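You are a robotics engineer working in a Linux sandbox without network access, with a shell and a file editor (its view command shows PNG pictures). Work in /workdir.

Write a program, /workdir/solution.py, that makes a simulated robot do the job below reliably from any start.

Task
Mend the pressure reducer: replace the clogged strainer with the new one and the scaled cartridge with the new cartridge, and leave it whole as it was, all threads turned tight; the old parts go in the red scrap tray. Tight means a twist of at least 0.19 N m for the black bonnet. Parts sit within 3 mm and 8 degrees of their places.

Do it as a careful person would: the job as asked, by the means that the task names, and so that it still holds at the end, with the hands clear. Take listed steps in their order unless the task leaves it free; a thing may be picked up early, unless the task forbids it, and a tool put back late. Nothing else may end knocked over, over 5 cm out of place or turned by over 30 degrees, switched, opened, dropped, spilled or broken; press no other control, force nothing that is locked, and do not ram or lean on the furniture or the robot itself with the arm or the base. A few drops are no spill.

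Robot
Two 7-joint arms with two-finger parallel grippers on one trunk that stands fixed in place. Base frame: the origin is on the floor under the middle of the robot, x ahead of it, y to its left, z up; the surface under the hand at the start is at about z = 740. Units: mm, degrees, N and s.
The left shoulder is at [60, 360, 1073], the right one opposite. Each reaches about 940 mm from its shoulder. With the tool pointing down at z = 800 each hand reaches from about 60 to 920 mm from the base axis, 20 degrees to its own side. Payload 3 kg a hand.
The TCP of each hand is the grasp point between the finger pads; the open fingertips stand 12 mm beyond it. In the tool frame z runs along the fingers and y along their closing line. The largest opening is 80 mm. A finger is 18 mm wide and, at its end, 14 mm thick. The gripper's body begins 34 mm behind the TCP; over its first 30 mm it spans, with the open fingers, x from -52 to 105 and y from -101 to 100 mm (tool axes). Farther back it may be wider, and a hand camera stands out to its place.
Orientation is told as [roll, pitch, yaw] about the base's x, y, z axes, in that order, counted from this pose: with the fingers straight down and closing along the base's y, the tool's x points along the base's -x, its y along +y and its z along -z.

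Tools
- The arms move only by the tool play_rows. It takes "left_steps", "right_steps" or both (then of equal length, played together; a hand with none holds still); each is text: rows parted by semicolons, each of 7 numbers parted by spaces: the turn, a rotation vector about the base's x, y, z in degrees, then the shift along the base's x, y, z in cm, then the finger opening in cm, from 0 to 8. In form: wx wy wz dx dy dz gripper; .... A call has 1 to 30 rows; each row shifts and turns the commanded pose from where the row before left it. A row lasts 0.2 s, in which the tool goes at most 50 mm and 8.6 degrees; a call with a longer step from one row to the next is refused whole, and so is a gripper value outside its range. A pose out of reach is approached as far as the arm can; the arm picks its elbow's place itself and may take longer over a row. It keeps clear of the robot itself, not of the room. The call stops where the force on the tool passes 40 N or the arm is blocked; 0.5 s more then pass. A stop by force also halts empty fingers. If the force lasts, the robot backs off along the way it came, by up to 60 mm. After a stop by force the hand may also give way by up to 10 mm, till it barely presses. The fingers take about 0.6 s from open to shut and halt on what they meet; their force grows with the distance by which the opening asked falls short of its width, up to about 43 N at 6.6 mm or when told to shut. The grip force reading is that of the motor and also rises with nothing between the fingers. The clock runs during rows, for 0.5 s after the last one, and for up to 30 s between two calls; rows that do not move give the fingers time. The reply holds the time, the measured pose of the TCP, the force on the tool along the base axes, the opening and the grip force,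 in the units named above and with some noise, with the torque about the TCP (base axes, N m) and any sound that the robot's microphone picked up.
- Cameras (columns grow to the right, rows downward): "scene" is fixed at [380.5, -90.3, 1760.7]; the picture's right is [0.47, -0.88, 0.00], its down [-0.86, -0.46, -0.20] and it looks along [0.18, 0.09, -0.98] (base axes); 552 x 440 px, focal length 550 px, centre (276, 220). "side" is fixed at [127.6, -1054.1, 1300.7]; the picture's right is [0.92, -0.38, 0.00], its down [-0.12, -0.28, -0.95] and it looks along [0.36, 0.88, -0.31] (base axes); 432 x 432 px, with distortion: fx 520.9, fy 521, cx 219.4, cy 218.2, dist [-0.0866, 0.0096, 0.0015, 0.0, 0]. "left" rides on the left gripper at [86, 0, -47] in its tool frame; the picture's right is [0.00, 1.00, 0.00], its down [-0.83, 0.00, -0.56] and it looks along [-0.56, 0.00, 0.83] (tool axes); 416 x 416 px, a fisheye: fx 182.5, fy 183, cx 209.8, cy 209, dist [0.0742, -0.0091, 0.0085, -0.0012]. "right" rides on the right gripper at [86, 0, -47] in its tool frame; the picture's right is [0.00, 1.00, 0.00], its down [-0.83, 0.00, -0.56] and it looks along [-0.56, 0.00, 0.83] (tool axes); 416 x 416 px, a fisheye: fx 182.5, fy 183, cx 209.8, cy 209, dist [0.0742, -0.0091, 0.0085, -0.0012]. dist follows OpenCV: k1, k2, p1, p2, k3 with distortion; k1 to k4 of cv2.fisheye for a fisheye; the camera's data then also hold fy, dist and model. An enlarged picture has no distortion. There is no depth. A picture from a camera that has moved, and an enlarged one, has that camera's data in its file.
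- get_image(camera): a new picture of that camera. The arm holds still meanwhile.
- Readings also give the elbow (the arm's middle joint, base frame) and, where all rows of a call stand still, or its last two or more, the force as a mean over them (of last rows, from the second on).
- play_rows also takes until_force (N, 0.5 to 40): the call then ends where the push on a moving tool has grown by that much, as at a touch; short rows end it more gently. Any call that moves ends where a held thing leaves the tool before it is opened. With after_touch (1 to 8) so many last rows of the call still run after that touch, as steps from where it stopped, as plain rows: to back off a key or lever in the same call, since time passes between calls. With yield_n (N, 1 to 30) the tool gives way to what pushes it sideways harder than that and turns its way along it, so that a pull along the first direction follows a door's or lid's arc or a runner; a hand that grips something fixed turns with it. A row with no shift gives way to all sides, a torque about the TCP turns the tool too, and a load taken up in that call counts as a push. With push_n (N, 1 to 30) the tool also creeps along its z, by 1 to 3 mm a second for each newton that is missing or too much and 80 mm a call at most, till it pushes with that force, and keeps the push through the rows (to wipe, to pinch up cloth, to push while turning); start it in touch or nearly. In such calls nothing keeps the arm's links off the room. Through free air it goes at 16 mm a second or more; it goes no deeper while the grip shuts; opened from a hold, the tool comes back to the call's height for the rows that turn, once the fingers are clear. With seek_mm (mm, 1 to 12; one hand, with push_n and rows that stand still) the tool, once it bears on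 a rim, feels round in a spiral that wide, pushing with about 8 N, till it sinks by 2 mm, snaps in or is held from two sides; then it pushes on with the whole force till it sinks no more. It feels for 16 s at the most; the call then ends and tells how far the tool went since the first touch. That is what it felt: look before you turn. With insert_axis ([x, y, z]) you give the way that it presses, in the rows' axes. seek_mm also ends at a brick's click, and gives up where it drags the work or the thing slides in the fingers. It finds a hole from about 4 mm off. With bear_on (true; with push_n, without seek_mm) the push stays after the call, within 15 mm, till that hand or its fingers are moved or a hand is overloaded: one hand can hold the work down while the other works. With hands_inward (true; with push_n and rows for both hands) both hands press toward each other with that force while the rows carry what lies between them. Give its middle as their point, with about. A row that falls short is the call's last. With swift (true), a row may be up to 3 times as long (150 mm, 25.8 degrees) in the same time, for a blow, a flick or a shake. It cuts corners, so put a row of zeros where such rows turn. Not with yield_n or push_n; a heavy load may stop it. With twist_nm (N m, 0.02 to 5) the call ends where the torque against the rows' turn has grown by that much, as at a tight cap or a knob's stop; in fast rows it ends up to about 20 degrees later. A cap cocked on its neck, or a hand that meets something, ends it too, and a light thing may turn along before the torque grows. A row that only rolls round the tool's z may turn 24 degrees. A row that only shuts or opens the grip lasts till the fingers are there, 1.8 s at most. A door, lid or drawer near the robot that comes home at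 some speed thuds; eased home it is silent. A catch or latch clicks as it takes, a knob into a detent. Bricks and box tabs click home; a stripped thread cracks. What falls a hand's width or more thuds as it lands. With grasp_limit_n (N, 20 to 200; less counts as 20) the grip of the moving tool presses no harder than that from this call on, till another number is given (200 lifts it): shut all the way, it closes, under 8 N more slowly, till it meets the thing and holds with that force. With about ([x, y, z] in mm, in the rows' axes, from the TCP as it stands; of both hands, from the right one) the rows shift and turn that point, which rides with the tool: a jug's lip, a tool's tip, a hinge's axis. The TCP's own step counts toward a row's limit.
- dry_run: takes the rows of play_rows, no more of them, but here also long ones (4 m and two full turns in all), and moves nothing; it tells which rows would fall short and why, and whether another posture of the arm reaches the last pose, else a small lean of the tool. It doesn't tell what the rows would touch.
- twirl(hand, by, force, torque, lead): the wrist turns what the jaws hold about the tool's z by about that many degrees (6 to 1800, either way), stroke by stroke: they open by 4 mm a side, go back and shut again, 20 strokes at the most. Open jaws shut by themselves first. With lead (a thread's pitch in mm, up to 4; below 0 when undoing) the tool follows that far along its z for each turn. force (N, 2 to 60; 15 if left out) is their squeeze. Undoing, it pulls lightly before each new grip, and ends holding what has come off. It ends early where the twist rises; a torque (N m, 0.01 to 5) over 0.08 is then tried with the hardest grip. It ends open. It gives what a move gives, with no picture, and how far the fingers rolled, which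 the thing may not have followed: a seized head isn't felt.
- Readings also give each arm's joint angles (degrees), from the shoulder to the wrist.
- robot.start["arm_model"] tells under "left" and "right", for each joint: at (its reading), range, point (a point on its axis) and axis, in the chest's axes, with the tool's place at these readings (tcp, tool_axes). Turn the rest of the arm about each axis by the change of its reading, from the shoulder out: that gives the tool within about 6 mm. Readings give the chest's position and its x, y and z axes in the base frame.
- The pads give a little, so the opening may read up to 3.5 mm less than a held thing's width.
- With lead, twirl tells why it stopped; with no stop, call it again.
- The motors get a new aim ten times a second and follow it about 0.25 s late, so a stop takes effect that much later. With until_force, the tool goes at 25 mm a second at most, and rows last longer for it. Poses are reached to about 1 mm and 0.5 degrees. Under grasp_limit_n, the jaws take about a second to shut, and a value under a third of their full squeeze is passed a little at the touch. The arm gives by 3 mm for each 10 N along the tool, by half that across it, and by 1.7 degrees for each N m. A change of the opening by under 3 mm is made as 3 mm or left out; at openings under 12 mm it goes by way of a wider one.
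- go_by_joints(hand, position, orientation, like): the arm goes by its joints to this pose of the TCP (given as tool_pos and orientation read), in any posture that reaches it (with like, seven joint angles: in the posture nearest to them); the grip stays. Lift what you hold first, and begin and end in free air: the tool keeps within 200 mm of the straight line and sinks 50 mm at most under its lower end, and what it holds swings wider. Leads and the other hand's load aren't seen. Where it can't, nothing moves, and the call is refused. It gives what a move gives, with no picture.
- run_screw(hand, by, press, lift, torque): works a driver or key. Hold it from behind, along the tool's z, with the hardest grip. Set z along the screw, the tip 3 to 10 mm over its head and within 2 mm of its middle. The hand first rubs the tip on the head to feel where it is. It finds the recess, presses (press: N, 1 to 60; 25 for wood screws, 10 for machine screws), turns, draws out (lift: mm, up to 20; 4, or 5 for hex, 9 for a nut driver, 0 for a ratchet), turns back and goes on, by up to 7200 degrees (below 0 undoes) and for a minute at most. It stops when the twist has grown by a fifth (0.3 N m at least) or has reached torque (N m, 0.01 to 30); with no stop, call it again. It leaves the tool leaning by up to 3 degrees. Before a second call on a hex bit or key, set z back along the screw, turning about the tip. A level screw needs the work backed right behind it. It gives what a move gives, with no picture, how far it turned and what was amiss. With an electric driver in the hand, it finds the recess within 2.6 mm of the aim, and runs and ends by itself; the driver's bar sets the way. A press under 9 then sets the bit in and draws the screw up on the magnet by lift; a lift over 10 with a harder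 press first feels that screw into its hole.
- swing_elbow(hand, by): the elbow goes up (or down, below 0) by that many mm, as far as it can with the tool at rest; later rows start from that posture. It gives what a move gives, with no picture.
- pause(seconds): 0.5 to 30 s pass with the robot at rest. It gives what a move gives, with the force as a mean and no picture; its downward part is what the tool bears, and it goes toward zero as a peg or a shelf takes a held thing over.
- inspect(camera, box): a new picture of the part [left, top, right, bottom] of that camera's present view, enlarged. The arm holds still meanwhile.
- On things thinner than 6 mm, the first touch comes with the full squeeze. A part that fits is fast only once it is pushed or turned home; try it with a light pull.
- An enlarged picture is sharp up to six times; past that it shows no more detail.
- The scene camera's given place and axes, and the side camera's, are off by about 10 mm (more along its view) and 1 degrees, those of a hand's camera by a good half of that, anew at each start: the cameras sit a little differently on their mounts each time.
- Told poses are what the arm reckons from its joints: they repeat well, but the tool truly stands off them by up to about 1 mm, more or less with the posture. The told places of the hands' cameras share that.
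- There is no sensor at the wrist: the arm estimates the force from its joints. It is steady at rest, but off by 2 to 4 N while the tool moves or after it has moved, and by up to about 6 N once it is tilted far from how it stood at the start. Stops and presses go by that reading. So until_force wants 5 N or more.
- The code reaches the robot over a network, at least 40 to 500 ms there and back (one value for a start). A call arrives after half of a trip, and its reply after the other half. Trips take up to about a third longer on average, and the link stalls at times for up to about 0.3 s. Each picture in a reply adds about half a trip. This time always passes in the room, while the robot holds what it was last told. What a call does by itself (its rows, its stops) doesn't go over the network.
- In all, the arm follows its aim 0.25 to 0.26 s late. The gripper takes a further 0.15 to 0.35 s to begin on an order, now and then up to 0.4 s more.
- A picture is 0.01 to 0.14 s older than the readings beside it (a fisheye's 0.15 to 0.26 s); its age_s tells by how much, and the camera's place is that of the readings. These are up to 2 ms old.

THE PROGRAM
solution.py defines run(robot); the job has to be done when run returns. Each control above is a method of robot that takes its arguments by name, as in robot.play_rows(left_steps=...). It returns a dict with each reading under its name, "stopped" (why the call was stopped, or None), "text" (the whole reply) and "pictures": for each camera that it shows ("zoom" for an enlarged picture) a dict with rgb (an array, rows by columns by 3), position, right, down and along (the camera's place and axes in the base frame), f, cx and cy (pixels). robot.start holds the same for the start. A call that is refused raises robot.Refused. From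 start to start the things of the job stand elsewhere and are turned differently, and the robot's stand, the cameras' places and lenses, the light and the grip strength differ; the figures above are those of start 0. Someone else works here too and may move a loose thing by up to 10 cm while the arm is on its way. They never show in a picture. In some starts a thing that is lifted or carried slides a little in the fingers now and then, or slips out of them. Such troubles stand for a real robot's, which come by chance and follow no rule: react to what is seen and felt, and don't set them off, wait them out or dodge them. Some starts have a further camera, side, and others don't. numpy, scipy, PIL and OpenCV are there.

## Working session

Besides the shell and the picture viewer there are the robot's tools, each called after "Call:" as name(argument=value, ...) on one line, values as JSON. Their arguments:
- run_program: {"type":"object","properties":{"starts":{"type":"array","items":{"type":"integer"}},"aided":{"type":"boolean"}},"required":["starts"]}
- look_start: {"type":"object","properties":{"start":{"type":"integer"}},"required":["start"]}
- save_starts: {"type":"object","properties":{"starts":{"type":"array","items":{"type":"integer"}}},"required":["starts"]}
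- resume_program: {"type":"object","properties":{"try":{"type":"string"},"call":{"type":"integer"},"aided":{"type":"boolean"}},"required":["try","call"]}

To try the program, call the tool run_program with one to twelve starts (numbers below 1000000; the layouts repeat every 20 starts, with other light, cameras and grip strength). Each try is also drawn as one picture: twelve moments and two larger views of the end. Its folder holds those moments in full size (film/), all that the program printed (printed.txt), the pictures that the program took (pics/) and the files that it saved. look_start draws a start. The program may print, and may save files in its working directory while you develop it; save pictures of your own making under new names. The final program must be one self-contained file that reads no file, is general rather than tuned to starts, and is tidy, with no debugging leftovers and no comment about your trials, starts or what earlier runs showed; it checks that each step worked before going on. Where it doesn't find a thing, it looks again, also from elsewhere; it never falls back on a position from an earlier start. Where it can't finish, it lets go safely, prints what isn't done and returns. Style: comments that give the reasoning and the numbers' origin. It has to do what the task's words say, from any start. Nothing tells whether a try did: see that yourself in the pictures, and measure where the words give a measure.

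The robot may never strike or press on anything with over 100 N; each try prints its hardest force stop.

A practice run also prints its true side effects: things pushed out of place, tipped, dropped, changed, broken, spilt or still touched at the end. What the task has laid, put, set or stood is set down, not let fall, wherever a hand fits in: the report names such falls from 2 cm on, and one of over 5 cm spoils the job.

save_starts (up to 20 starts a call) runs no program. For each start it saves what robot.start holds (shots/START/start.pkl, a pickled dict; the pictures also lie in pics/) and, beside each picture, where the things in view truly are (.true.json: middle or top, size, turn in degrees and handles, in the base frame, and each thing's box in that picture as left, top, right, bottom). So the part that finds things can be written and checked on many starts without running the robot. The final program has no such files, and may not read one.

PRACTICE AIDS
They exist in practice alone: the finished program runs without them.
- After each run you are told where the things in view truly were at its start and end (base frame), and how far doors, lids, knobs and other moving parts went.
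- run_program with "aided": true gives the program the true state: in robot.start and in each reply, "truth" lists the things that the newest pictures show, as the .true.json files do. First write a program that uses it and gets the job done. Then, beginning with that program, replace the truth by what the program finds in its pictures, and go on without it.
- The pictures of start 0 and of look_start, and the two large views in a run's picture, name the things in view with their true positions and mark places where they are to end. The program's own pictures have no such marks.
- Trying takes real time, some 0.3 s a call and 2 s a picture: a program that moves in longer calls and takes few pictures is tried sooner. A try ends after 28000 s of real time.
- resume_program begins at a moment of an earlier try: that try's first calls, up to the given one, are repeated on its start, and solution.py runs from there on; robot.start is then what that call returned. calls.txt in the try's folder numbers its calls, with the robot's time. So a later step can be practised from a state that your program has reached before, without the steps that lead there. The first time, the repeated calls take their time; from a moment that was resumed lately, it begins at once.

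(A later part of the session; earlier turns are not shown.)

```bash
cd /workdir/dev && sed -n 1,330p src/p1.py
```

```text
"""Mends the pressure reducer by the hand cameras and by touch.

The leaflet gives the order: bonnet, spring plate, spring and slip ring come off and are stood on the
mat, the old cartridge and strainer go in the scrap tray, and the valve is built up again with the new
ones. The right arm does the work; the left one only fetches what has got out of its reach.

One routine finds all the parts, on the bench and in the fingers: colour gives a rough place, and the
edges of the known shape give the exact one. A step only counts as done once its part has been seen
as the step should leave it. A part that slips out or is moved is looked for, stood up and taken again.

Units are mm, degrees and N. Places are in the base frame; a "height" counts from the bench top.
"""
import contextlib
import functools
import heapq
import itertools
import math
from collections import namedtuple

import cv2
import numpy as np
from scipy import ndimage, optimize
from scipy.sparse import csgraph
from scipy.spatial.transform import Rotation

UP = np.array([0.0, 0.0, 1.0])
DOWN = np.diag([-1.0, 1.0, -1.0])   # the tool's axes at orientation [0, 0, 0]
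NOMINAL_BENCH = 740.0               # from the task; it only starts the search and is then measured


class Trouble(Exception):
    """A step went wrong in a way that a new look and another go can mend."""


class OutOfReach(Trouble):
    """The arm fell short of where it was sent."""


class GiveUp(Exception):
    """The job can't be finished."""


def unit(v):
    return v / np.maximum(np.linalg.norm(v, axis=-1, keepdims=True), 1e-9)


def turn(degrees):
    return Rotation.from_rotvec(degrees, degrees=True).as_matrix()


def attitude(angles):
    """The tool's axes for [roll, pitch, yaw]."""
    return Rotation.from_euler('xyz', angles, degrees=True).as_matrix() @ DOWN


def frame(axis):
    """Some right-handed axes whose third is the given one."""
    x = unit(np.cross([0, 1, 0] if abs(axis[1]) < 0.9 else [1, 0, 0], axis))
    return np.column_stack([x, np.cross(axis, x), axis])


def direction(tilt, heading):
    tilt, heading = math.radians(tilt), math.radians(heading)
    return np.array([math.sin(tilt) * math.cos(heading), math.sin(tilt) * math.sin(heading), math.cos(tilt)])


def angle(a, b):
    return math.degrees(math.acos(np.clip(a @ b, -1, 1)))


def lattice(*axes):
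    return np.stack(np.meshgrid(*axes, indexing='ij'), -1).reshape(-1, len(axes))


def within(points, centre, heading, half):
    """How far inside a level rectangle the points lie; below zero outside it."""
    ways = np.column_stack([direction(90, heading), direction(90, heading + 90)])
    return (half - abs((points - centre) @ ways)).min(-1)


def disc(radius):
    return cv2.getStructuringElement(cv2.MORPH_ELLIPSE, (2 * int(radius) + 1,) * 2)


def sample(image, uv):
    """The image between its pixels, zero outside. remap limits a map's sides, hence the folding."""
    flat = uv.reshape(-1, 2).astype(np.float32)
    folded = np.pad(flat, ((0, 1024 - len(flat) % 1024), (0, 0))).reshape(-1, 1024, 2)
    values = cv2.remap(image, folded, None, cv2.INTER_LINEAR)
    return values.reshape(-1, *image.shape[2:])[:len(flat)].reshape(*uv.shape[:-1], *image.shape[2:])


# ------------------------------------------------------------------------------------------ parts

# Ranges of log(red / green), log(blue / green) and log(brightest), each counted from the mat's own
# colour, which takes out the lamp and the camera's cast. They span each paint from light to shade.
COLOURS = {
    'green': [((-0.5, 0.13), (-0.8, 0.16), (-1.1, 0.6))],
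    'black': [((-9, 9), (-9, 9), (-9, -0.55)), ((0.14, 0.5), (-0.35, 0.5), (-9, 0.1))],   # and its grey sheen
    'brass': [((0.27, 0.66), (-9, -0.25), (-1.2, 9))],
    'yellow': [((0.3, 0.6), (-9, -0.4), (-0.8, 9))],
    'red': [((0.8, 9), (-1.1, 0.4), (-1.2, 9))],
    'brown': [((0.52, 0.95), (-1.3, -0.05), (-1.3, 0.65))],
    'white': [((0.13, 0.42), (-0.1, 0.32), (0.05, 9))],
    'blue': [((-9, 0.2), (0.38, 9), (-1.4, 9))],
    'dull': [((-0.3, 0.5), (-0.9, 0.3), (-1.0, 9))],   # mesh and scale, which look much like the mat
}


class Solid:
    """A turned shape. The outline runs from the foot up the outside as (radius, z, colour to the next).
    If it only stands in for a finer shape, guises holds that at its different turns."""

    CELL = 0.2
    CLARITY = 1.0   # how much of its edges shows at best

    def __init__(self, outline, guises=None):
        self.rz, self.guises = np.array([corner[:2] for corner in outline], float), guises or [self]
        self.radius, self.height = self.rz.max(0)
        section = np.zeros((int(self.height / self.CELL) + 5, int(self.radius / self.CELL) + 4), np.uint8)
        cv2.fillPoly(section, [np.round(self.rz / self.CELL + [0, 1]).astype(np.int32)], 1)
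        # Shrunk by a cell, so that a point on the skin does not hide itself.
        self.section = cv2.erode(section, np.ones((3, 3), np.uint8), borderType=cv2.BORDER_REFLECT) > 0
        skin, paint = [], []
        for (*start, colour), (*end, _) in zip(outline, outline[1:]):
            for r, z in np.linspace(start, end, int(math.dist(start, end) / 0.6) + 2):
                skin.append(self.circle(r, z, 0.6))
                paint += [colour] * len(skin[-1])
        self.skin, self.paint = np.vstack(skin), np.array(paint)
        self.colours = sorted(set(paint) - {''})

    @staticmethod
    def circle(r, z, step):
        around = np.linspace(0, 2 * math.pi, int(2 * math.pi * r / step), endpoint=False)
        return np.column_stack([r * np.cos(around), r * np.sin(around), np.full(len(around), z)])

    def inside(self, points):
        rows, columns = self.section.shape
        r = np.minimum(np.hypot(points[..., 0], points[..., 1]) / self.CELL + 0.5, columns - 1)
        z = np.clip(points[..., 2] / self.CELL + 1.5, 0, rows - 1)
        return self.section[z.astype(int), r.astype(int)]

    def rest(self, axis):
        """How high its middle lies when it touches a level top with its axis so."""
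        r, z = self.rz.T
        return np.max(r * math.hypot(*axis[:2]) - (z - self.height / 2) * axis[2])

    def edges(self, eye, step):
        """Points and tangents of its rims, and of its flanks as seen from the eye (own axes)."""
        points = [self.circle(r, z, step) for r, z in self.rz]
        tangents = [unit(np.cross(UP, rim)) for rim in points]
        bearing, away = math.atan2(eye[1], eye[0]), math.hypot(eye[0], eye[1])
        for (r0, z0), (r1, z1) in zip(self.rz, self.rz[1:]):
            if z1 - z0 < 2:
                continue
            reach = r0 + (r1 - r0) / (z1 - z0) * (eye[2] - z0)
            if abs(reach) < away:
                for side in (bearing + math.acos(reach / away), bearing - math.acos(reach / away)):
                    ends = np.array([[r * math.cos(side), r * math.sin(side), z] for r, z in ((r0, z0), (r1, z1))])
                    points.append(np.linspace(*ends, int((z1 - z0) / step) + 2)[1:-1])
                    tangents.append(np.tile(unit(ends[1] - ends[0]), (len(points[-1]), 1)))
        return np.vstack(points), np.vstack(tangents)

    @functools.cache
    def template(self, polar):
        """Its look from far off at this angle to its axis, as (colour, places, weight of each).

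        Places lie along and across the axis from its middle. Each colour counts for the part where
        it belongs and against it just outside, so that a big patch of that colour scores little.
        """
        points = self.skin - [0, 0, self.height / 2]
        order = np.argsort(points @ direction(polar, 0))
        half = int(math.hypot(self.radius, self.height / 2)) + 8
        cells = np.round(np.column_stack([points @ direction(polar - 90, 0), points[:, 1]])).astype(int) + half
        picture = np.full((2 * half + 1,) * 2, '-', self.paint.dtype)
        picture[tuple(cells[order].T)] = self.paint[order]
        gap, nearest = ndimage.distance_transform_edt(picture == '-', return_indices=True)
        inner = {c: np.argwhere(picture == c) for c in self.colours if np.sum(picture == c) > 25}
        total = sum(math.sqrt(len(cells)) for cells in inner.values())
        marks = []
        for colour, cells in inner.items():
            outer = np.argwhere((gap > 1.5) & (gap < 5) & (picture[tuple(nearest)] == colour))
            share = math.sqrt(len(cells)) / total
            for places, weight in ((cells, share), (outer, -0.7 * share)):
                if len(places) > 10 and (weight > 0 or colour != 'dull'):
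                    places = np.random.default_rng(0).permutation(places)[:40] - half
                    marks.append((colour, places.astype(np.float32), weight / len(places)))
        return marks


class Coil(Solid):
    """The spring's wire, with its end at a share of a turn: seven turns, of which the outer ones are closed."""

    OUTLINE = [(0, 0, 'red'), (12, 0.5, 'red'), (12, 39.5, 'red'), (8.6, 40, ''), (8.6, 1, ''), (0, 1, '')]
    MIDDLE, WIRE, TURNS, HEIGHTS = 10.3, 1.8, (0, 0.75, 6.25, 7), (2, 3.8, 36.2, 38)
    CLARITY = 0.8   # many of its edges are red on red

    def __init__(self, share):
        super().__init__(self.OUTLINE)
        self.share = share

    def wire(self, turns):
        around = 2 * math.pi * (turns + self.share)
        return np.stack([self.MIDDLE * np.cos(around), self.MIDDLE * np.sin(around),
                         np.interp(turns, self.TURNS, self.HEIGHTS)], -1)

    def inside(self, points):
        inside = abs(np.hypot(points[..., 0], points[..., 1]) - self.MIDDLE) < self.WIRE
        x, y, z = points[inside].T
        share = np.arctan2(y, x) / (2 * math.pi) - self.share
        turns = np.clip(share + np.round(np.interp(z, self.HEIGHTS, self.TURNS) - share), 0, self.TURNS[-1])
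        inside[inside] = np.linalg.norm(points[inside] - self.wire(turns), axis=-1) < self.WIRE - self.CELL
        return inside

    def edges(self, eye, step):
        turns = np.arange(0, self.TURNS[-1], step / (2 * math.pi * self.MIDDLE))
        middle = self.wire(turns)
        tangents = unit(self.wire(turns + 0.001) - middle)
        aside = self.WIRE * unit(np.cross(tangents, eye - middle))
        return np.vstack([middle + aside, middle - aside]), np.vstack([tangents, tangents])


class Body:
    """A solid at a place: the middle of its foot and the way from there to its top."""

    def __init__(self, solid, foot, axis=UP):
        self.solid, self.foot, self.axis = solid, np.array(foot, float), np.array(axis, float)
        self.rot = frame(self.axis)
        self.centre = self.foot + self.axis * solid.height / 2
        self.tilt = angle(self.axis, UP)
        self.upright = self.tilt < 12

    @classmethod
    def about(cls, solid, centre, axis):
        return cls(solid, centre - axis * solid.height / 2, axis)

    def inside(self, points):
        return self.solid.inside((points - self.foot) @ self.rot)

    def skin(self, every):
        return self.foot + self.solid.skin[::every] @ self.rot.T

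    def nudged(self, change):
        """Shifted by the first three numbers and tipped about its middle by the last two."""
        return Body.about(self.solid, self.centre + change[:3], turn(self.rot[:, :2] @ change[3:]) @ self.axis)

    def carried(self, rot, shift):
        return Body(self.solid, rot @ self.foot + shift, rot @ self.axis)

    def shaped(self, solid):
        return Body(solid, self.foot, self.axis)

    def reversed(self):
        return Body.about(self.solid, self.centre, -self.axis)

    def toppled(self):
        """How it lies once it has fallen the way it leans. From 45 degrees on, where it is past its
        tipping point, it goes whichever way lowers its middle, and it turns on its rims without sliding."""
        heading = math.degrees(math.atan2(self.axis[1], self.axis[0]))
        heights = np.array([self.solid.rest(direction(tilt, heading)) for tilt in range(181)])
        start = round(self.tilt)
        end = max(start, 45)
        for step in (1, -1):
            while 0 <= end + step <= 180 and heights[end + step] < heights[end]:
                end += step
        ahead, up = math.radians(heights[:end].sum() - heights[:start].sum()), heights[end] - heights[start]
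        return Body.about(self.solid, self.centre + direction(90, heading) * ahead + UP * up, direction(end, heading))


# The outlines were measured in enlarged pictures from the hand camera, to about 0.2 mm.
def strainer(mesh, flange):
    return Solid([(0, 0, mesh), (14.2, 1.1, mesh), (14.2, 30, flange), (19, 30.3, flange), (19, 38.6, flange),
                  (13.3, 39, flange), (12.1, 37.8, ''), (12.1, 30, ''), (0, 30, '')])


def cartridge(barrel, metal):
    return Solid([(0, 0, barrel), (11.6, 1.5, barrel), (11.6, 34, 'black'), (19, 34.5, 'black'), (19, 39.5, 'black'),
                  (13.9, 40, metal), (14, 42, metal), (13, 43, metal), (7.6, 43, metal), (7.6, 57.5, metal),
                  (6.1, 59, metal), (0, 59, '')])


BONNET = Solid([(0, 0, 'black'), (24.4, 0.2, 'black'), (24.7, 32.8, 'black'), (21.8, 36, 'black'), (18.1, 36, 'black'),
                (18.1, 85, 'black'), (16.1, 87, 'black'), (6.8, 87, 'brass'), (6.7, 92, 'brass'), (4, 92.4, 'brass'),
                (3.9, 101.6, 'brass'), (0, 102, '')])
RING = Solid([(14.5, 0.7, 'yellow'), (19, 0.4, 'yellow'), (19, 7.6, 'yellow'), (15.3, 8, 'yellow'),
              (14.5, 7.2, 'yellow'), (14.5, 0.7, '')])
SPRING = Solid(Coil.OUTLINE, [Coil(eighth / 8) for eighth in range(8)])
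PLATE = Solid([(0, 0, 'brass'), (6, 0, 'brass'), (7.4, 1.4, 'brass'), (7.4, 7, 'brass'), (12.4, 7.3, 'brass'),
               (12.5, 10, 'brass'), (11.5, 11, 'brass'), (7, 11, 'brass'), (7, 21, 'brass'), (6, 22, 'brass'),
               (0, 22, '')])
VALVE = Solid([(0, 0, 'brass'), (22.8, 0, 'brass'), (23, 38, 'brass'), (21, 40, 'brass'), (19.5, 40, 'brass'),
               (19.5, 51, 'brass'), (18.5, 52, 'brass'), (16.2, 52, 'brass'), (15, 50.7, ''), (15, 36, ''),
               (0, 36, '')])
PIPES = Solid([(0, 0, ''), (11, 0, ''), (11, 39, ''), (18, 39, ''), (18, 55, ''), (14.5, 55, ''), (14.5, 139, ''),
               (18, 139, ''), (18, 155, ''), (11, 155, ''), (11, 194, ''), (0, 194, '')])
VALVE_FOOT, PIPES_HEIGHT = 22, 42
BASE_HALF, BASE_HEIGHT = np.array([92, 37]), 6            # the blue plate under the valve
TRAY_HALF, TRAY_HEIGHT, TRAY_FLOOR = np.array([57.5, 45]), 28, 4
THREAD_PITCH, THREAD_LENGTH = 2, 7

# key: the colour that it is sought by. seat: the height of its foot in the whole valve, and onto: what
# guides it there. hold: how far up from its foot the fingers end, 2 mm over what is wider or under it.
# waist: where it is taken when it has fallen over. doubt: how far off a measured height may be.
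Part = namedtuple('Part', 'solid key seat onto hold waist doubt')
PARTS = {
    'bonnet': Part(BONNET, 'black', 66, 'valve', 61, 72, 2.5),
    'spring plate': Part(PLATE, 'brass', 125, 'spring', 12.8, 9, 2.5),
    'spring': Part(SPRING, 'red', 92, 'new cartridge', 27, 20, 4),
    'slip ring': Part(RING, 'yellow', 89, 'new cartridge', 1.8, 4, 2),
    'old cartridge': Part(cartridge('dull', 'dull'), 'black', 49, 'old strainer', 45, 37, 2.5),
    'old strainer': Part(strainer('brown', 'brown'), 'brown', 44, 'valve', 32, 34, 2.5),
    'new strainer': Part(strainer('dull', 'white'), 'white', 44, 'valve', 32, 34, 2.5),
    'new cartridge': Part(cartridge('blue', 'brass'), 'black', 49, 'new strainer', 45, 37, 2.5),
}
OLD, NEW = ('old cartridge', 'old strainer'), ('new strainer', 'new cartridge')
REVERSIBLE = ('spring', 'slip ring')


def attitudes(tilts, step):
    """Axes that stand upright, on their heads, and at these tilts all round, that many degrees apart."""
    return [UP, -UP, *(direction(tilt, heading) for tilt in tilts
                       for heading in np.arange(0, 360, step / math.sin(math.radians(tilt))))]


# By their outlines the parts come to rest at tilts of 50 to 120 degrees; less, if they lean on something.
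FEW_AXES, MANY_AXES = attitudes((50, 80, 100, 120), 30), attitudes((10, 21, 35, 50, 65, 79, 93, 107, 120), 6)


# ----------------------------------------------------------------------------------------- vision
```

```bash
cd /workdir/dev && sed -n 330,645p src/p1.py
```

```text
class Hand:
    """Where the fingers and the gripper's body hide things from the camera."""

    def __init__(self, pos, rot, gap):
        self.pos, self.rot, self.gap = pos, rot, gap

    def inside(self, points):
        x, y, z = np.moveaxis((points - self.pos) @ self.rot, -1, 0)
        out = abs(y) - self.gap / 2
        finger = (abs(x) < 10) & (z < 13) & (out > 0.3 * np.maximum(-z - 14, 0) - 0.5)
        return finger & (out < 15 + np.clip(-z - 3, 0, 14)) | (abs(x) < 24) & (z < -32)


class View:
    """A picture with its camera, corrected by the mount's shift and turn (camera axes)."""

    def __init__(self, picture, mount, hand, mat):
        self.picture, self.hand, self.mat = picture, hand, mat
        self.told = np.column_stack([picture['right'], picture['down'], picture['along']])
        self.eye = picture['position'] + self.told @ mount[:3]
        self.rot = self.told @ turn(mount[3:])
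        self.rgb = picture['rgb'].astype(np.float32)
        self.maps = {}

    def project(self, points):
        lens = self.picture
        x, y, z = np.moveaxis((points - self.eye) @ self.rot, -1, 0)
        if lens.get('model') == 'fisheye':
            r = np.maximum(np.hypot(x, y), 1e-9)
            off_axis = np.minimum(np.arctan2(r, z), math.pi / 2)
            scale = off_axis * np.polyval([*lens['dist'][::-1], 1], off_axis ** 2) / r
        else:
            scale = 1 / np.maximum(z, 1)
        return np.stack([lens['f'] * x * scale + lens['cx'] - 0.5,
                         lens.get('fy', lens['f']) * y * scale + lens['cy'] - 0.5], -1)

    def sees(self, points, others):
        """Which points are in the picture, with neither the hand nor one of the others in front."""
        uv = self.project(points)
        size = np.array(self.rgb.shape[1::-1])
        seen = np.all((uv > 3) & (uv < size - 4), axis=-1)
        if self.picture.get('model') == 'fisheye':
            seen &= np.linalg.norm(uv - size / 2, axis=-1) < size[0] / 2 - 4
        steps = np.concatenate([np.arange(0.5, 8, 0.5), np.arange(8, 90, 2), np.arange(90, 330, 6)])
        toward = self.eye - points
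        reach = np.minimum(steps, np.linalg.norm(toward, axis=1, keepdims=True))
        rays = points[:, None] + unit(toward)[:, None] * reach[..., None]
        for other in [*others, self.hand]:
            seen[seen] = ~other.inside(rays[seen]).any(1)
        return seen

    def colour(self, name):
        """How well each pixel fits this colour, from 0 to 1. The 6 keeps dark grain from counting."""
        if 'tones' not in self.maps:
            tone = np.log((cv2.GaussianBlur(self.rgb, (0, 0), 0.6) + 6) / (self.mat + 6)).astype(np.float32)
            self.maps['tones'] = tone[..., 0] - tone[..., 1], tone[..., 2] - tone[..., 1], tone.max(2)
        if name not in self.maps:
            fits = [[np.clip(0.5 + np.minimum(tone - low, high - tone) / ramp, 0, 1)
                     for tone, (low, high), ramp in zip(self.maps['tones'], ranges, (0.1, 0.15, 0.5))]
                    for ranges in COLOURS[name]]
            self.maps[name] = np.min(fits, 1).max(0)
        return self.maps[name]

    def edge_map(self, blur):
        """Each pixel's edge as a vector at twice its angle. Its length levels off at 1, and the
        slopes are those of log colour, so that a faint rim in the shade counts like a bright one."""
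        if blur not in self.maps:
            tone = cv2.GaussianBlur(np.log(self.rgb + 25), (0, 0), blur)
            dx, dy = (cv2.Sobel(tone, cv2.CV_32F, *way, scale=blur / 8) for way in ((1, 0), (0, 1)))
            size = np.sqrt((dx * dx + dy * dy).sum(2))
            doubled = np.dstack([(dx * dx - dy * dy).sum(2), (2 * dx * dy).sum(2)])
            self.maps[blur] = doubled / (size * (size + 0.04) + 1e-9)[..., None]
        return self.maps[blur]

    def outline(self, body, others, step):
        """The body's visible edge points, as pixels, normals, and the pixels' answer to a nudge."""
        points, tangents = body.solid.edges((self.eye - body.foot) @ body.rot, step)
        points = body.foot + points @ body.rot.T
        seen = self.sees(points, [body, *others])
        points, uv = points[seen], self.project(points[seen])
        along = unit(self.project(points + 0.1 * tangents[seen] @ body.rot.T) - uv)
        moves = [*np.eye(3), *(np.radians(np.cross(way, points - body.centre)) for way in body.rot.T[:2])]
        answer = np.stack([(self.project(points + 0.1 * move) - uv) / 0.1 for move in moves], -1)
        return uv, np.column_stack([along[:, 1], -along[:, 0]]), answer

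    def nearest_edges(self, uv, normals, reach):
        """How far along its normal each pixel is from a like edge, and how clear that edge is."""
        if 'soft' not in self.maps:
            self.maps['soft'] = cv2.GaussianBlur(np.sqrt(self.rgb), (0, 0), 0.8)
        steps = np.arange(-reach - 1, reach + 1.01, 0.5)
        line = uv[:, None] + steps[:, None] * normals[:, None]
        tones = sample(self.maps['soft'], line)
        slope = np.linalg.norm(tones[:, 2:] - tones[:, :-2], axis=2)
        before, here, after = slope[:, :-2], slope[:, 1:-1], slope[:, 2:]
        likeness = (sample(self.edge_map(1), line[:, 2:-2]) * doubled(normals)[:, None]).sum(2)
        merit = np.maximum(likeness, 0) * ((here >= before) & (here > after))
        best = np.arange(len(uv)), np.argmax(merit * np.exp(-(steps[2:-2] / reach) ** 2), 1)
        vertex = 0.25 * (before - after)[best] / np.minimum((before - 2 * here + after)[best], -1e-6)
        return steps[2:-2][best[1]] + np.clip(vertex, -0.25, 0.25), merit[best]

    def likeness(self, body, others):
        """The share of the body's visible skin that has its colour, in the worst of its colours.
        None if too little of it shows to tell."""
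        every = len(body.solid.skin) // 700 + 1
        points, paint = body.skin(every), body.solid.paint[::every]
        seen = self.sees(points, [body, *others])
        shares = [sample(self.colour(c), self.project(points[seen & (paint == c)])).mean()
                  for c in body.solid.colours if np.sum(seen & (paint == c)) >= 12]
        return min(shares) if shares else None


def doubled(normals):
    x, y = normals.T
    return np.column_stack([x * x - y * y, 2 * x * y]).astype(np.float32)


def edge_scores(edge_map, uv, normals, answer, shifts):
    """How well an outline lies on like edges after each of the shifts."""
    places = uv + (shifts @ answer.reshape(-1, 3).T).reshape(len(shifts), -1, 2)
    return (sample(edge_map, places) * doubled(normals)).sum(2).mean(1)


def best_of(fits):
    return max(fits, key=lambda result: result[1])


def refine(view, body, others, guess, span, tilt, reaches):
    """Draws the outline onto the nearest edges (Gauss-Newton), with a weak pull towards the guess.
    Gives the body and the share of its outline that then lies on an edge."""
    stiffness = np.diag([0, 0, 0, tilt ** -2, tilt ** -2])
    stiffness[:3, :3] = np.linalg.inv(span @ span.T)
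    for reach in reaches:
        uv, normals, answer = view.outline(body, others, 1.5)
        if len(uv) < 30:
            return body, 0
        off, merit = view.nearest_edges(uv, normals, reach)
        slopes = (normals[:, :, None] * answer).sum(1)
        tipped = np.degrees(np.cross(body.axis, guess.axis) @ body.rot[:, :2])
        pull = np.concatenate([guess.centre - body.centre, tipped])
        change = np.zeros(5)
        for _ in range(5):
            # Neighbouring points err alike, so each counts for a third; far ones hardly count.
            weight = merit / 3 / (1 + (3 * (off - slopes @ change) / reach) ** 2) ** 2
            change = np.linalg.solve(slopes.T @ (slopes * weight[:, None]) + stiffness,
                                     slopes.T @ (weight * off) + stiffness @ pull)
        body = body.nudged(change)
    return body, np.mean(merit * np.exp(-0.5 * (off - slopes @ change) ** 2))


def search(view, guess, others, span, tilt):
    """Slides the outline over the picture, and refines the three best places."""
    uv, normals, answer = view.outline(guess, others, 2.5)
    if len(uv) < 20:
        return guess, 0
    answer = answer[:, :, :3] @ span
    slopes = (normals[:, :, None] * answer).sum(1)
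    # The search is spaced by what shows: finely across the view, coarsely along it.
    power, ways = np.linalg.eigh(slopes.T @ slopes / len(uv))
    pixels = np.sqrt(np.maximum(power, 1e-9))
    spacing = 1.3
    while np.prod(2 * (pixels // spacing) + 1) > 9000:
        spacing *= 1.15
    offsets = lattice(*(np.arange(-n, n + 1) * spacing for n in pixels // spacing))
    offsets = offsets[np.linalg.norm(offsets / pixels, axis=1) <= 1]
    shifts = offsets / pixels @ ways.T
    scores = edge_scores(view.edge_map(1 if spacing < 2 else 2), uv, normals, answer, shifts)
    reaches = (3, 2, 1.5, 1.5) if tilt < 1 else (5, 4, 3, 2, 1.5, 1.5)
    found = []
    for _ in range(3):
        best = np.argmax(scores)
        start = guess.nudged(np.concatenate([span @ shifts[best], [0, 0]]))
        found.append(refine(view, start, others, guess, span, tilt, reaches))
        scores[np.linalg.norm(offsets - offsets[best], axis=1) < 1.9 * spacing] = -1
    return best_of(found)


def fit(view, guess, others, span, tilt=0.01):
    """The body near the guess that suits the picture best, and how well (0 to 1).

    span holds the half axes of the room to search, tilt is how far it may lean from the guess.
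    """
    def merit(found):
        # A coil's turn and its distance can make up for each other; of like fits the one nearest the guess wins.
        return found[1] - 0.05 * np.sum(np.linalg.solve(span, found[0].centre - guess.centre) ** 2)

    fits = [search(view, guess.shaped(guise), others, span, tilt) for guise in guess.solid.guises]
    body, score = max(fits, key=merit)
    body, score = body.shaped(guess.solid), score / body.solid.CLARITY
    # Edges alone can be had from clutter; the colours must be right too, in half of it at least.
    return body, score * min(1, 2 * (view.likeness(body, others) or 0))


def colour_scores(view, solid, centres, axis):
    """How much the picture looks like the solid with this axis, at each of the centres."""
    toward = unit(view.eye - centres)
    cosine = np.clip(toward @ axis, -1, 1)
    along = unit(axis - cosine[:, None] * toward + [1e-6, 0, 0])
    uv = view.project(centres)
    ways = np.stack([view.project(centres + way) - uv for way in (along, np.cross(toward, along))], 1)
    polars = 10 * np.round(np.degrees(np.arccos(cosine)) / 10).astype(int)
    scores = np.zeros(len(centres))
    for polar in np.unique(polars):
        these = polars == polar
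        for colour, places, weight in solid.template(polar):
            scores[these] += weight * sample(view.colour(colour), uv[these, None] + places @ ways[these]).sum(1)
    return scores


def suggestions(view, part, ground, axes, count):
    """The likeliest places by colour alone, a radius apart, of the part resting on the points of ground."""
    solid = part.solid
    size = view.picture['f'] * solid.radius / np.linalg.norm(view.eye - ground, axis=1).min()
    nearby = cv2.blur(view.colour(part.key), (int(2 * size) + 1,) * 2)
    rows = []
    for axis in axes:
        centres = ground + UP * solid.rest(axis)
        centres = centres[sample(nearby, view.project(centres)) > 0.04]
        scores = colour_scores(view, solid, centres, axis)
        rows.append(np.column_stack([scores, centres, np.tile(axis, (len(centres), 1))]))
    rows = np.vstack(rows)
    bodies = []
    while len(bodies) < count and np.any(rows[:, 0] > 0.25):
        best = rows[np.argmax(rows[:, 0])]
        bodies.append(Body.about(solid, best[1:4], best[4:]))
        rows = rows[np.linalg.norm((rows - best)[:, 1:3], axis=1) > solid.radius]
    return bodies


def identify(view, guess, others):
    """Like fit, for a part that may lie any way round near the guess.

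    Colour tells the place for each axis, but hardly the axis. So all that it doesn't rule out are
    tried against blurred edges, and the best four, with the upright one, are fitted.
    """
    solid = guess.solid
    wide, near = np.linspace(-1, 1, 9) * max(12, solid.height / 4), np.linspace(-6, 6, 9)
    ground, shifts = guess.centre - UP * solid.rest(guess.axis) + lattice(wide, wide, [0]), lattice(near, near, [0])

    def exposure(points):
        # In plain view over a third of the rims shows. A sliver of them would suit anything.
        return min(1, 4 * len(points) * 3 / (2 * math.pi * solid.rz[:, 0].sum()))

    colours = np.array([colour_scores(view, solid, ground + UP * solid.rest(axis), axis) for axis in MANY_AXES])
    rated = []
    for axis, scores in zip(MANY_AXES, colours):
        if scores.max() > colours.max() - 0.2 or axis is UP:
            body = Body.about(solid, ground[np.argmax(scores)] + UP * solid.rest(axis), axis)
            uv, normals, answer = view.outline(body.shaped(solid.guises[0]), others, 3)
            if len(uv) > 12:
                edges = edge_scores(view.edge_map(3), uv, normals, answer[:, :, :3], shifts) * exposure(uv)
                rated.append((edges.max() + 0.3 * scores.max(), body.carried(np.eye(3), shifts[np.argmax(edges)])))
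    starts = []
    for _, body in sorted(rated, key=lambda entry: -entry[0]):
        if body.tilt == 0 or len(starts) < 4 and all(angle(body.axis, other.axis) > 9 for other in starts):
            starts.append(body)

    def fitted(start, span):
        body, score = fit(view, start, others, np.diag(span), 6)
        return body, score * exposure(view.outline(body, others, 3)[0])

    found = [fitted(start, (4, 4, 6)) for start in (guess, *starts)]
    return best_of([*found, fitted(best_of(found)[0], (2, 2, 2))])


def mat_colour(picture):
    """The middle colour of all that is plainly green (hue 80 to 170 degrees), or None if that is little."""
    green = cv2.inRange(cv2.cvtColor(picture['rgb'], cv2.COLOR_RGB2HSV), (40, 40, 30), (85, 255, 255)) > 0
    return np.median(picture['rgb'][green], 0) if green.mean() > 0.03 else None


def calibrate(sightings):
    """The camera's mount and a point's place, from sightings of that point in many postures."""
    def misfit(unknowns):
        mount, place = unknowns[:6], unknowns[6:]
        # The task puts the mount some 6 mm and 0.6 degrees off, and more along the view.
        errors = [mount / [3, 3, 10, 0.5, 0.5, 0.5]]
        for view, seen in sightings:
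            eye = view.picture['position'] + view.told @ mount[:3]
            error = (place - eye) @ view.told @ turn(mount[3:]) - (seen - view.eye) @ view.rot
            errors.append(error / (0.4 + (np.linalg.norm(seen - eye) / 300) ** 2 * np.array([0.3, 0.3, 1.5])))
        return np.concatenate(errors)

    unknowns = optimize.least_squares(misfit, [0] * 6 + list(sightings[-1][1]), loss='soft_l1', f_scale=2).x
    return unknowns[:6], unknowns[6:]


class Tray(namedtuple('Tray', 'centre heading')):
    def inside(self, points):
        """Whether the points lie in its walls."""
        return (abs(within(points, *self, TRAY_HALF) - 3) < 3) & (points[..., 2] < self.centre[2] + TRAY_HEIGHT)


def fit_tray(view, ground, others):
    """The tray over the reddest part of the ground, or None if that isn't shaped like it."""
    rim = ground + UP * TRAY_HEIGHT
    red = sample(view.colour('red'), view.project(rim))
    middle = rim.reshape(-1, 3)[np.argmax(cv2.blur(red, (21, 21)))]
    near = np.linalg.norm(rim - middle, axis=-1) < 100
    near[near] = view.sees(rim[near], others)
    rim, red = rim[near], red[near]
    below = (rim - view.eye) / (view.eye[2] - middle[2])

    def covered(place):
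        # Sight lines are followed from the rim down to the foot, which is 5 mm smaller all round.
        depth = [within(rim + below * TRAY_HEIGHT * share, [*place[:2], 0], place[2], TRAY_HALF - 5 * share)
                 for share in (0, 0.5, 1)]
        return np.clip(0.5 + np.max(depth, 0) / 6, 0, 1)

    if len(red) < 800:
        return None
    place = min((optimize.least_squares(lambda place: covered(place) - red, [*middle[:2], heading])
                 for heading in (10, 55, 100, 145)), key=lambda result: result.cost).x
    if abs(covered(place) - red).sum() < 0.35 * covered(place).sum():
        return Tray(np.array([*place[:2], middle[2] - TRAY_HEIGHT]), place[2])
    return None
```

```bash
cd /workdir/dev && sed -n 1,400p src/p2.py
```

```text
# ------------------------------------------------------------------------------------------- room

def block(low, high, step):
    """Points on the faces of a box."""
    points = lattice(*(np.linspace(a, b, math.ceil((b - a) / step) + 1) for a, b in zip(low, high)))
    return points[np.any((points == low) | (points == high), axis=1)]


# The gripper's body, its plug, the camera's stalk, the wrist and the last links, in tool axes. The
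# task gives the first 30 mm; the rest was measured in the side camera. All reach 4 mm too far forward.
GRIPPER = np.vstack([block((-22, -101, -110), (22, 101, -30), 12), block((-52, -18, -85), (-22, 18, -36), 12),
                     block((22, -18, -100), (115, 18, -36), 12), block((-50, -85, -170), (50, 85, -101), 20),
                     *(Solid.circle(r, z, 20) for r, z in ((75, -166), (95, -166), (115, -166), (115, -200),
                                                           (115, -245), (115, -290)))])


def hand_shape(opening):
    """Points of the hand, with fingertips 1 mm longer than they are."""
    finger = np.vstack([block((-9, 0, -2), (9, 14, 13), 7), block((-9, 6, -30), (9, 26, -12), 9)]) + [0, opening / 2, 0]
    return np.vstack([GRIPPER, finger, finger * [1, -1, 1]])


class Room:
    """A map of how high things stand, as it is and with everything grown sideways by 1 to 5 cells."""

    CELL = 4

    def __init__(self, corner, heights):
        self.corner = corner
        self.grown = np.dstack([cv2.dilate(heights, disc(cells)) for cells in range(6)]) + corner[2]

    @classmethod
    def cells(cls, points, corner, shape):
        places = (points[..., :2] - corner[:2]) / cls.CELL + 0.5
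        return tuple(np.clip(places[..., k], 0, shape[k] - 1).astype(int) for k in (0, 1))

    def rise(self, points):
        """How far the points have to rise to clear each of the maps."""
        return (self.grown[self.cells(points, self.corner, self.grown.shape)] - points[:, 2:]).max(0)

    def clearance(self, points):
        """How far they could stray sideways, up to 20 mm. Below zero they touch something."""
        return self.CELL * (np.sum(self.rise(points) <= 0) - 1)


MARGIN = 45   # parts are kept this far from the mat's edges: two radii of the widest


class Bench:
    """The bench round the valve. Whatever hides the green mat in all the views counts as in the way."""

    def __init__(self, centre, views):
        self.centre, self.tray = centre, None
        reach = np.arange(-400, 401, Room.CELL)
        self.ground = (centre + lattice(reach, reach, [0])).reshape(len(reach), len(reach), 3)
        green = np.zeros(self.ground.shape[:2], bool)
        for view in views:
            # Within 50 degrees of straight down the camera has none of the hand in view.
            steep = np.linalg.norm((self.ground - view.eye)[..., :2], axis=-1) < 1.2 * (view.eye - centre)[2]
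            green |= steep & (sample(view.colour('green'), view.project(self.ground)) > 0.5)
        labels, _ = ndimage.label(ndimage.binary_opening(ndimage.binary_closing(green), disc(2)))
        bare = labels == np.argmax(np.bincount(labels[labels > 0], minlength=2))
        # A strip of mat is over 120 mm deep, and only the leaflet hides its far side over more than 140 mm.
        columns = np.flatnonzero(bare.sum(0) * Room.CELL > 120)
        if len(columns) < 50:
            raise GiveUp('the mat is nowhere to be seen')
        x = self.ground[..., 0]
        far = ndimage.grey_closing(ndimage.grey_opening(np.where(bare, x, -np.inf).max(0)[columns], 15), 35)
        self.behind = x - np.interp(np.arange(len(reach)), columns, far)   # behind the leaflet's foot
        self.edge = np.median(np.where(bare, x, np.inf).min(0)[columns])   # the bench's front
        self.top = (x >= self.edge) & (self.behind < 0)
        self.mat = self.top & (np.arange(len(reach)) >= columns[0]) & (np.arange(len(reach)) <= columns[-1])
        self.inland = ndimage.distance_transform_edt(self.mat) * Room.CELL
        self.clutter = self.mat & ~bare
        blue = self.ground[sample(views[-1].colour('blue'), views[-1].project(self.ground + UP * BASE_HEIGHT)) > 0.5]
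        # The pipes run the way in which the outline of their base plate takes in the most blue.
        self.pipe_heading = np.argmax([within(blue, centre, way, BASE_HALF + 3).clip(0, 6).sum() for way in range(180)])
        self.clutter &= within(self.ground, centre, self.pipe_heading, BASE_HALF) < -10

    @property
    def level(self):
        return self.centre[2]

    def cell(self, points):
        return Room.cells(points, self.ground[0, 0], self.ground.shape)

    def explain(self, body):
        """A part that has been found explains the patch where it and its shadow hide the mat."""
        self.clutter &= np.linalg.norm((self.ground - body.centre)[..., :2], axis=-1) > body.solid.radius + 12

    def room(self, bodies, clutter=40.0):
        """The other job's fittings are up to 40 mm high. The leaflet is 265, and leans back by 0.45 mm a mm."""
        heights = np.maximum(clutter * self.clutter, np.clip(self.behind / 0.45, 0, 280))
        heights[within(self.ground, self.centre, self.pipe_heading, BASE_HALF) > -2] = BASE_HEIGHT
        if self.tray:
            inside = within(self.ground, *self.tray, TRAY_HALF)
            heights[inside > -1] = TRAY_HEIGHT
            heights[inside > 8] = TRAY_FLOOR
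        for body in bodies:
            skin = body.skin(5)
            np.maximum.at(heights, self.cell(skin), skin[:, 2] - self.level)
        return Room(self.ground[0, 0], heights.astype(np.float32))

    def spots(self, arms):
        """Places on the mat, 16 mm apart and handy for those arms, each with a cost. Ahead and to the
        right of the valve, what slips is least likely to roll off the bench or out of reach."""
        best = self.centre + [100, -70, 0]
        return [(spot, 0.04 * math.dist(spot, best)) for spot in self.ground[::4, ::4][self.inland[::4, ::4] > MARGIN]
                if 60 < math.dist(spot, self.centre) < 260 and all(arm.handy(spot) for arm in arms)]

    def tray_ends(self):
        """Two places 48 mm apart: the 38 mm parts then clear each other and the walls by 8 mm or more."""
        centre, heading = self.tray
        ends = [centre + UP * TRAY_FLOOR + way * direction(90, heading) for way in (24, -24)]
        return sorted(ends, key=lambda end: -math.dist(end, self.centre))


# A pose of the hand. Its cost is weighed against the worth of its clearance, which is 7 for the
# first 4 mm, 12 for 12 mm and 15 at the most.
Pose = namedtuple('Pose', 'pos angles cost', defaults=[0])
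AMPLE = 11   # the merit of a plain grasp with 12 mm of clearance


def ranked(poses, room, shape):
    """Yields (merit, pose) for the poses in which the shape touches nothing, the best first.
    A pose is only tried against the map once it could be the best."""
    queue = sorted((pose.cost - 15, index, False, pose) for index, pose in enumerate(poses))
    while queue:
        rank, index, tried, pose = heapq.heappop(queue)
        if tried:
            yield -rank, pose
        elif (clearance := room.clearance(pose.pos + shape @ attitude(pose.angles).T)) >= 0:
            heapq.heappush(queue, (pose.cost - 15 * math.sqrt(clearance / 20), index, True, pose))


YAWS = np.arange(-55, 186, 15)    # the right wrist turns that far at any place on the mat; the left mirrors it
PAD = 3                           # the middle of the 18 mm square pads, along the tool's z
SLIDE = 18                        # a part that slides down by the pads' length is out of them
SWEEP = 200                       # a leaning hand takes up this much room beside its part
SPARE = 6                         # the open fingers pass a part by this much on each side
TIPPING = 25                      # by their outlines, the parts tip over at 22 to 38 degrees


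def opening_for(name):
    return 2 * (PARTS[name].solid.radius + SPARE)


def fingers_for(name):
    """The hand, opened for that part."""
    return hand_shape(opening_for(name))


def lean_of(axis):
    """The pitch of the hand at which an axis, given in tool axes, points straight up."""
    return math.degrees(math.atan2(axis[0], -axis[2]))


def grasps(name, body, mirror=1):
    """Poses in which the fingers straddle the part.

    An upright part is held above its hold, so that it can be fitted; the hand leans only for room.
    One that lies is taken by its waist, with the hand leaning as far towards its top as it can. The
    bench leaves the gripper's body about 50 degrees on the plug's side and 25 on the camera's, so
    what is more than that can't be made up for when the part is set down, and counts double.
    """
    part, yaws = PARTS[name], mirror * YAWS
    if 12 <= body.tilt < 168:
        heading = math.degrees(math.atan2(body.axis[1], body.axis[0]))
        yaws = [yaw for yaw in heading + np.arange(-360, 361, 180) if -105 < mirror * yaw < 235]
    poses, rolls = [], (0, -10, 10) if 45 < body.tilt < 135 else (0,)
    for angles in itertools.product(rolls, (0, -15, -28, 15, 30, 40, 45, 50), yaws):
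        rot = attitude(angles)
        lean = lean_of(body.axis @ rot)
        if name in REVERSIBLE:
            lean = (lean + 90) % 180 - 90
        cost = 0.6 * abs(angles[0]) + 0.1 * abs(angles[1]) + 0.3 * (abs(lean) + max(0, lean - 50, -lean - 25))
        if body.upright:
            along = part.hold + 9 * (abs(body.axis @ rot[:, 0]) + abs(body.axis @ rot[:, 2]))
        else:
            along = part.waist if body.tilt < 150 else part.solid.height - part.waist
        # Drawn back a little, the fingertips may clear what they would otherwise touch.
        for back in (0, 1.5) if body.upright else (0, 1.5, 3, 4.5, 6):
            pos = body.foot + body.axis * along - rot[:, 2] * (PAD + back)
            poses.append(Pose(pos, np.array(angles), cost + back))
    return poses


def shoves(name, body, room, whole, edge, mirror=1):
    """Yields (pose, shift, whether to press) by which the shut fingers move a part to where it can be
    grasped. They push it from behind or, if they don't fit there, draw it along under their tips.
    room is without the part and whole with it. It may roll on by 100 mm, but not to x = edge."""
    skin, shape, fingers, shifts = body.skin(23), hand_shape(0), fingers_for(name), []
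    allowed = max(room.rise(skin)[0], 0) + 3   # the map knows no overhangs, so it may start out under a pipe
    for way in (direction(90, heading) for heading in range(0, 360, 15)):
        for length in range(20, 141, 20):
            if room.rise(skin + length * way)[0] > allowed or body.centre[0] + (length + 100) * way[0] < edge:
                break
            moved = body.carried(np.eye(3), (length - 15) * way)   # it may lag or veer by that much
            if best := next(ranked(grasps(name, moved, mirror), room, fingers), None):
                shifts.append((0.3 * length - best[0], length * way))
                break
    for press, (_, shift) in itertools.product((False, True), sorted(shifts, key=lambda entry: entry[0])):
        way = unit(shift)
        if press:
            tips = [skin[np.argmax(skin @ (UP + forward * way))] - UP for forward in (0.1, 0.5)]
        else:
            behind = body.centre + way * (((skin - body.centre) @ way).min() - 20)
            tips = [np.array([*behind[:2], z]) for z in np.arange(skin[:, 2].min() + 3, body.centre[2] + 2, 5)]
        poses = [Pose(tip - 12 * attitude(angles)[:, 2], np.array(angles), 0.1 * abs(angles[1]) + index)
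                 for index, tip in enumerate(tips) for angles in itertools.product((0,), (0, -20, 20), mirror * YAWS)]
        for _, pose in ranked(poses, room if press else whole, shape):
            points = pose.pos + shape @ attitude(pose.angles).T
            if all(room.clearance(points + share * (shift + 10 * way)) >= 0 for share in np.linspace(0, 1, 20)):
                yield pose, shift + 10 * way, press


# -------------------------------------------------------------------------------------------- arm

class Arm:
    """Moves one hand in straight lines to a place and a [roll, pitch, yaw]."""

    def __init__(self, robot, side):
        self.robot, self.side, self.opening = robot, side, 80
        self.mirror = 1 if side == 'right' else -1
        self.rest = np.array([400, -480 * self.mirror, NOMINAL_BENCH + 410])   # out of the other's way
        self.mount, self.mat, self.last_wide = np.zeros(6), None, None         # of its camera
        self.read(robot.start)
        self.aim, self.aim_angles, self.first_joints = self.pos, self.angles, self.joints

    def read(self, reply):
        names = 'tool_pos', 'orientation', 'finger_gap', 'torque', 'joint angles'
        self.pos, self.angles, self.gap, self.torque, self.joints = (
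            np.array(reply[f'{self.side}_{name}'], float) for name in names)
        lowest = self.mirror * YAWS.mean() - 180
        self.angles[2] = (self.angles[2] - lowest) % 360 + lowest
        self.rot = attitude(self.angles)

    def offset(self, point):
        """The level way from the shoulder to the point."""
        return point[:2] - [60, -360 * self.mirror]

    def handy(self, point):
        """Pointing down, the hand gets 805 mm from the shoulder at the bench, and less higher up."""
        return np.linalg.norm(self.offset(point)) < 765

    def reckon(self, share):
        """The commanded pose is never told. After a stop it is taken from the measured one, and in
        free air it is drawn halfway there, so that no error stays."""
        self.aim = self.aim + share * (self.pos - self.aim)
        self.aim_angles = self.aim_angles + share * (self.angles - self.aim_angles)

    def rows(self, pos, angles, step, swing):
        """Rows from the commanded pose on. The robot reads two decimals, so each row makes up for
        the rounding before it. A still row at the end lets the arm settle."""
        count = math.ceil(max(math.dist(pos, self.aim) / step, math.dist(angles, self.aim_angles) / swing, 1))
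        rows, at, rot = [], self.aim, attitude(self.aim_angles)
        for pose in np.linspace([*self.aim, *self.aim_angles], [*pos, *angles], count + 1)[1:]:
            spin = Rotation.from_matrix(attitude(pose[3:]) @ rot.T).as_rotvec(degrees=True).round(2)
            shift = ((pose[:3] - at) / 10).round(2)
            at, rot = at + 10 * shift, turn(spin) @ rot
            rows.append([*spin, *shift])
        return rows + [[0] * 6]

    def steps(self, rows):
        text = '; '.join(' '.join(f'{value:.2f}' for value in (*row, self.opening / 10)) for row in rows)
        return {f'{self.side}_steps': text}

    def play(self, rows, **options):
        """Gives whether the rows ended at a touch that was asked for."""
        for first in range(0, len(rows), 30):
            reply = self.robot.play_rows(**self.steps(rows[first:first + 30]), **options)
            self.read(reply)
            if reply['stopped'] or 'push_n' in options:
                self.reckon(1)
                if 'push_n' in options or 'was asked' in reply['stopped']:
                    return True
                raise Trouble(reply['stopped'].split(';')[0])
        return False

    def go(self, pos=None, angles=None, step=20, swing=8, **options):
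        pos = self.aim if pos is None else np.array(pos, float)
        angles = self.aim_angles if angles is None else np.array(angles, float)
        if self.play(self.rows(pos, angles, step, swing), **options):
            return True
        self.aim, self.aim_angles = pos, angles
        if np.linalg.norm(self.pos - pos) > 8:
            self.reckon(1)
            raise OutOfReach('the arm fell short')
        return False

    def rise(self, height, step=20):
        """Straight up to that height, or as far as the arm gets."""
        if height > self.aim[2] + 1:
            with contextlib.suppress(OutOfReach):
                self.go([*self.aim[:2], height], step=step)

    def unwind(self):
        """Leaning far outward can flip the wrist over (joint 5), and straight moves don't undo that."""
        if abs(self.joints[4]) > 90:
            self.rise(self.rest[2] - 80)
            with contextlib.suppress(self.robot.Refused):
                self.read(self.robot.go_by_joints(hand=self.side, position=self.rest.tolist(), orientation=[0, 0, 0],
                                                  like=self.first_joints.tolist()))
                self.reckon(1)

    def reaches(self, pos, angles, height):
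        """Whether the arm gets to that height over the pose, and down to it."""
        over = max(height - pos[2], 0)
        rows = self.rows(pos + over * UP, np.array(angles, float), 100, 30) + [[0, 0, 0, 0, 0, -over / 10]]
        return 'every row is in reach' in self.robot.dry_run(**self.steps(rows))['text']

    def grip(self, opening, **options):
        self.opening = opening
        self.play([[0] * 6], **options)


# ---------------------------------------------------------------------------------------- looking

SURE = 0.35   # a true fit scores over 0.45, and one that has missed its part under 0.25
# From the valve: over it, where the camera has the whole mat in view, and then round about.
VANTAGES = [(86, 0, 300), (0, 0, 300), (60, 150, 300), (60, -150, 300), (110, -260, 320), (-30, -130, 280)]


class Scene:
    """Knows where everything is, keeps that up to date by looking, and moves the hand through it."""

    def __init__(self, robot):
        self.robot, self.left, self.right = robot, Arm(robot, 'left'), Arm(robot, 'right')
        self.arm, self.bench = self.right, None
        self.things = {}       # the bodies whose place is known, but for the held one
        self.lost = {}         # parts that have to be found, each as it was last seen
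        self.fallen = None     # the one of them that slipped out of the fingers
        self.doubted = set()   # parts that have been looked for during the present step
        self.held, self.in_hand, self.width = None, None, 0   # its name, body in tool axes and width at the pads

    def carried(self):
        return self.in_hand.carried(self.arm.rot, self.arm.pos)

    def others(self, name):
        """All that may hide the named thing."""
        bodies = [body for other, body in self.things.items() if other != name]
        if self.held not in (None, name):
            bodies.append(self.carried())
        return bodies + [self.bench.tray] if self.bench.tray and name != 'tray' else bodies

    def seated(self, name, raised=0):
        return Body(PARTS[name].solid, self.bench.centre + UP * (PARTS[name].seat + raised))

    def in_valve(self, body, reach=15):
        return np.linalg.norm((body.centre - self.bench.centre)[:2]) < reach and body.centre[2] > self.bench.level + 45

    def in_tray(self, body):
        tray = self.bench.tray
        return tray is not None and within(body.centre, *tray, TRAY_HALF) > 8 and body.centre[2] < tray.centre[2] + 60

    def loose(self):
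        return {name: body for name, body in self.things.items() if name in PARTS and not self.in_valve(body)}

    def gripping(self):
        """Whether the shut fingers stand at the part's width. The pads give by up to 3.5 mm."""
        return abs(self.arm.gap - self.width + 1.5) < 3.5

    def shape(self, opening):
        """The hand with what it holds, in tool axes."""
        hand = hand_shape(opening)
        return np.vstack([hand, self.in_hand.skin(61)]) if self.held else hand

    def room(self):
        return self.bench.room([*self.things.values(), *self.lost.values()])

    def free_height(self):
        """The empty hand passes over the tallest part, wherever on the mat someone may have put that."""
        return 0 if self.held else self.bench.level + BONNET.height + 25

    def headroom(self, start, end):
        """The least height that clears all on the straight way between two poses: by 8 mm, or by as
        much as a held part can slide down. The fingers may open or close on the way."""
        arm, room = self.arm, self.room()
        shape = np.vstack([self.shape(opening) for opening in np.linspace(arm.gap, arm.opening, 4)])
        start, end = (np.array([*pose.pos[:2], 0, *pose.angles]) for pose in (start, end))
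        path = np.linspace(start, end, int(np.linalg.norm(end - start) / 4) + 2)
        height = max(room.rise(pose[:3] + shape @ attitude(pose[3:]).T)[3] for pose in path)
        return max(height + (SLIDE if self.held else 8), self.free_height())

    def travel(self, pos, angles):
        """Up, across and down, and no higher than need be: what slips then falls the least."""
        arm = self.arm
        height = self.headroom(Pose(arm.aim, arm.aim_angles), Pose(pos, angles))
        step = 12 if self.held else 30
        arm.rise(height, step)
        arm.go([*pos[:2], max(height, pos[2])], angles, step)
        arm.reckon(0.5)
        if height > pos[2] and arm.go(pos, angles, step, until_force=12):
            raise Trouble('the hand met something on the way down')
        if self.held and not self.gripping():
            raise Trouble('it slipped out')

    def take_arm_for(self, point):
```

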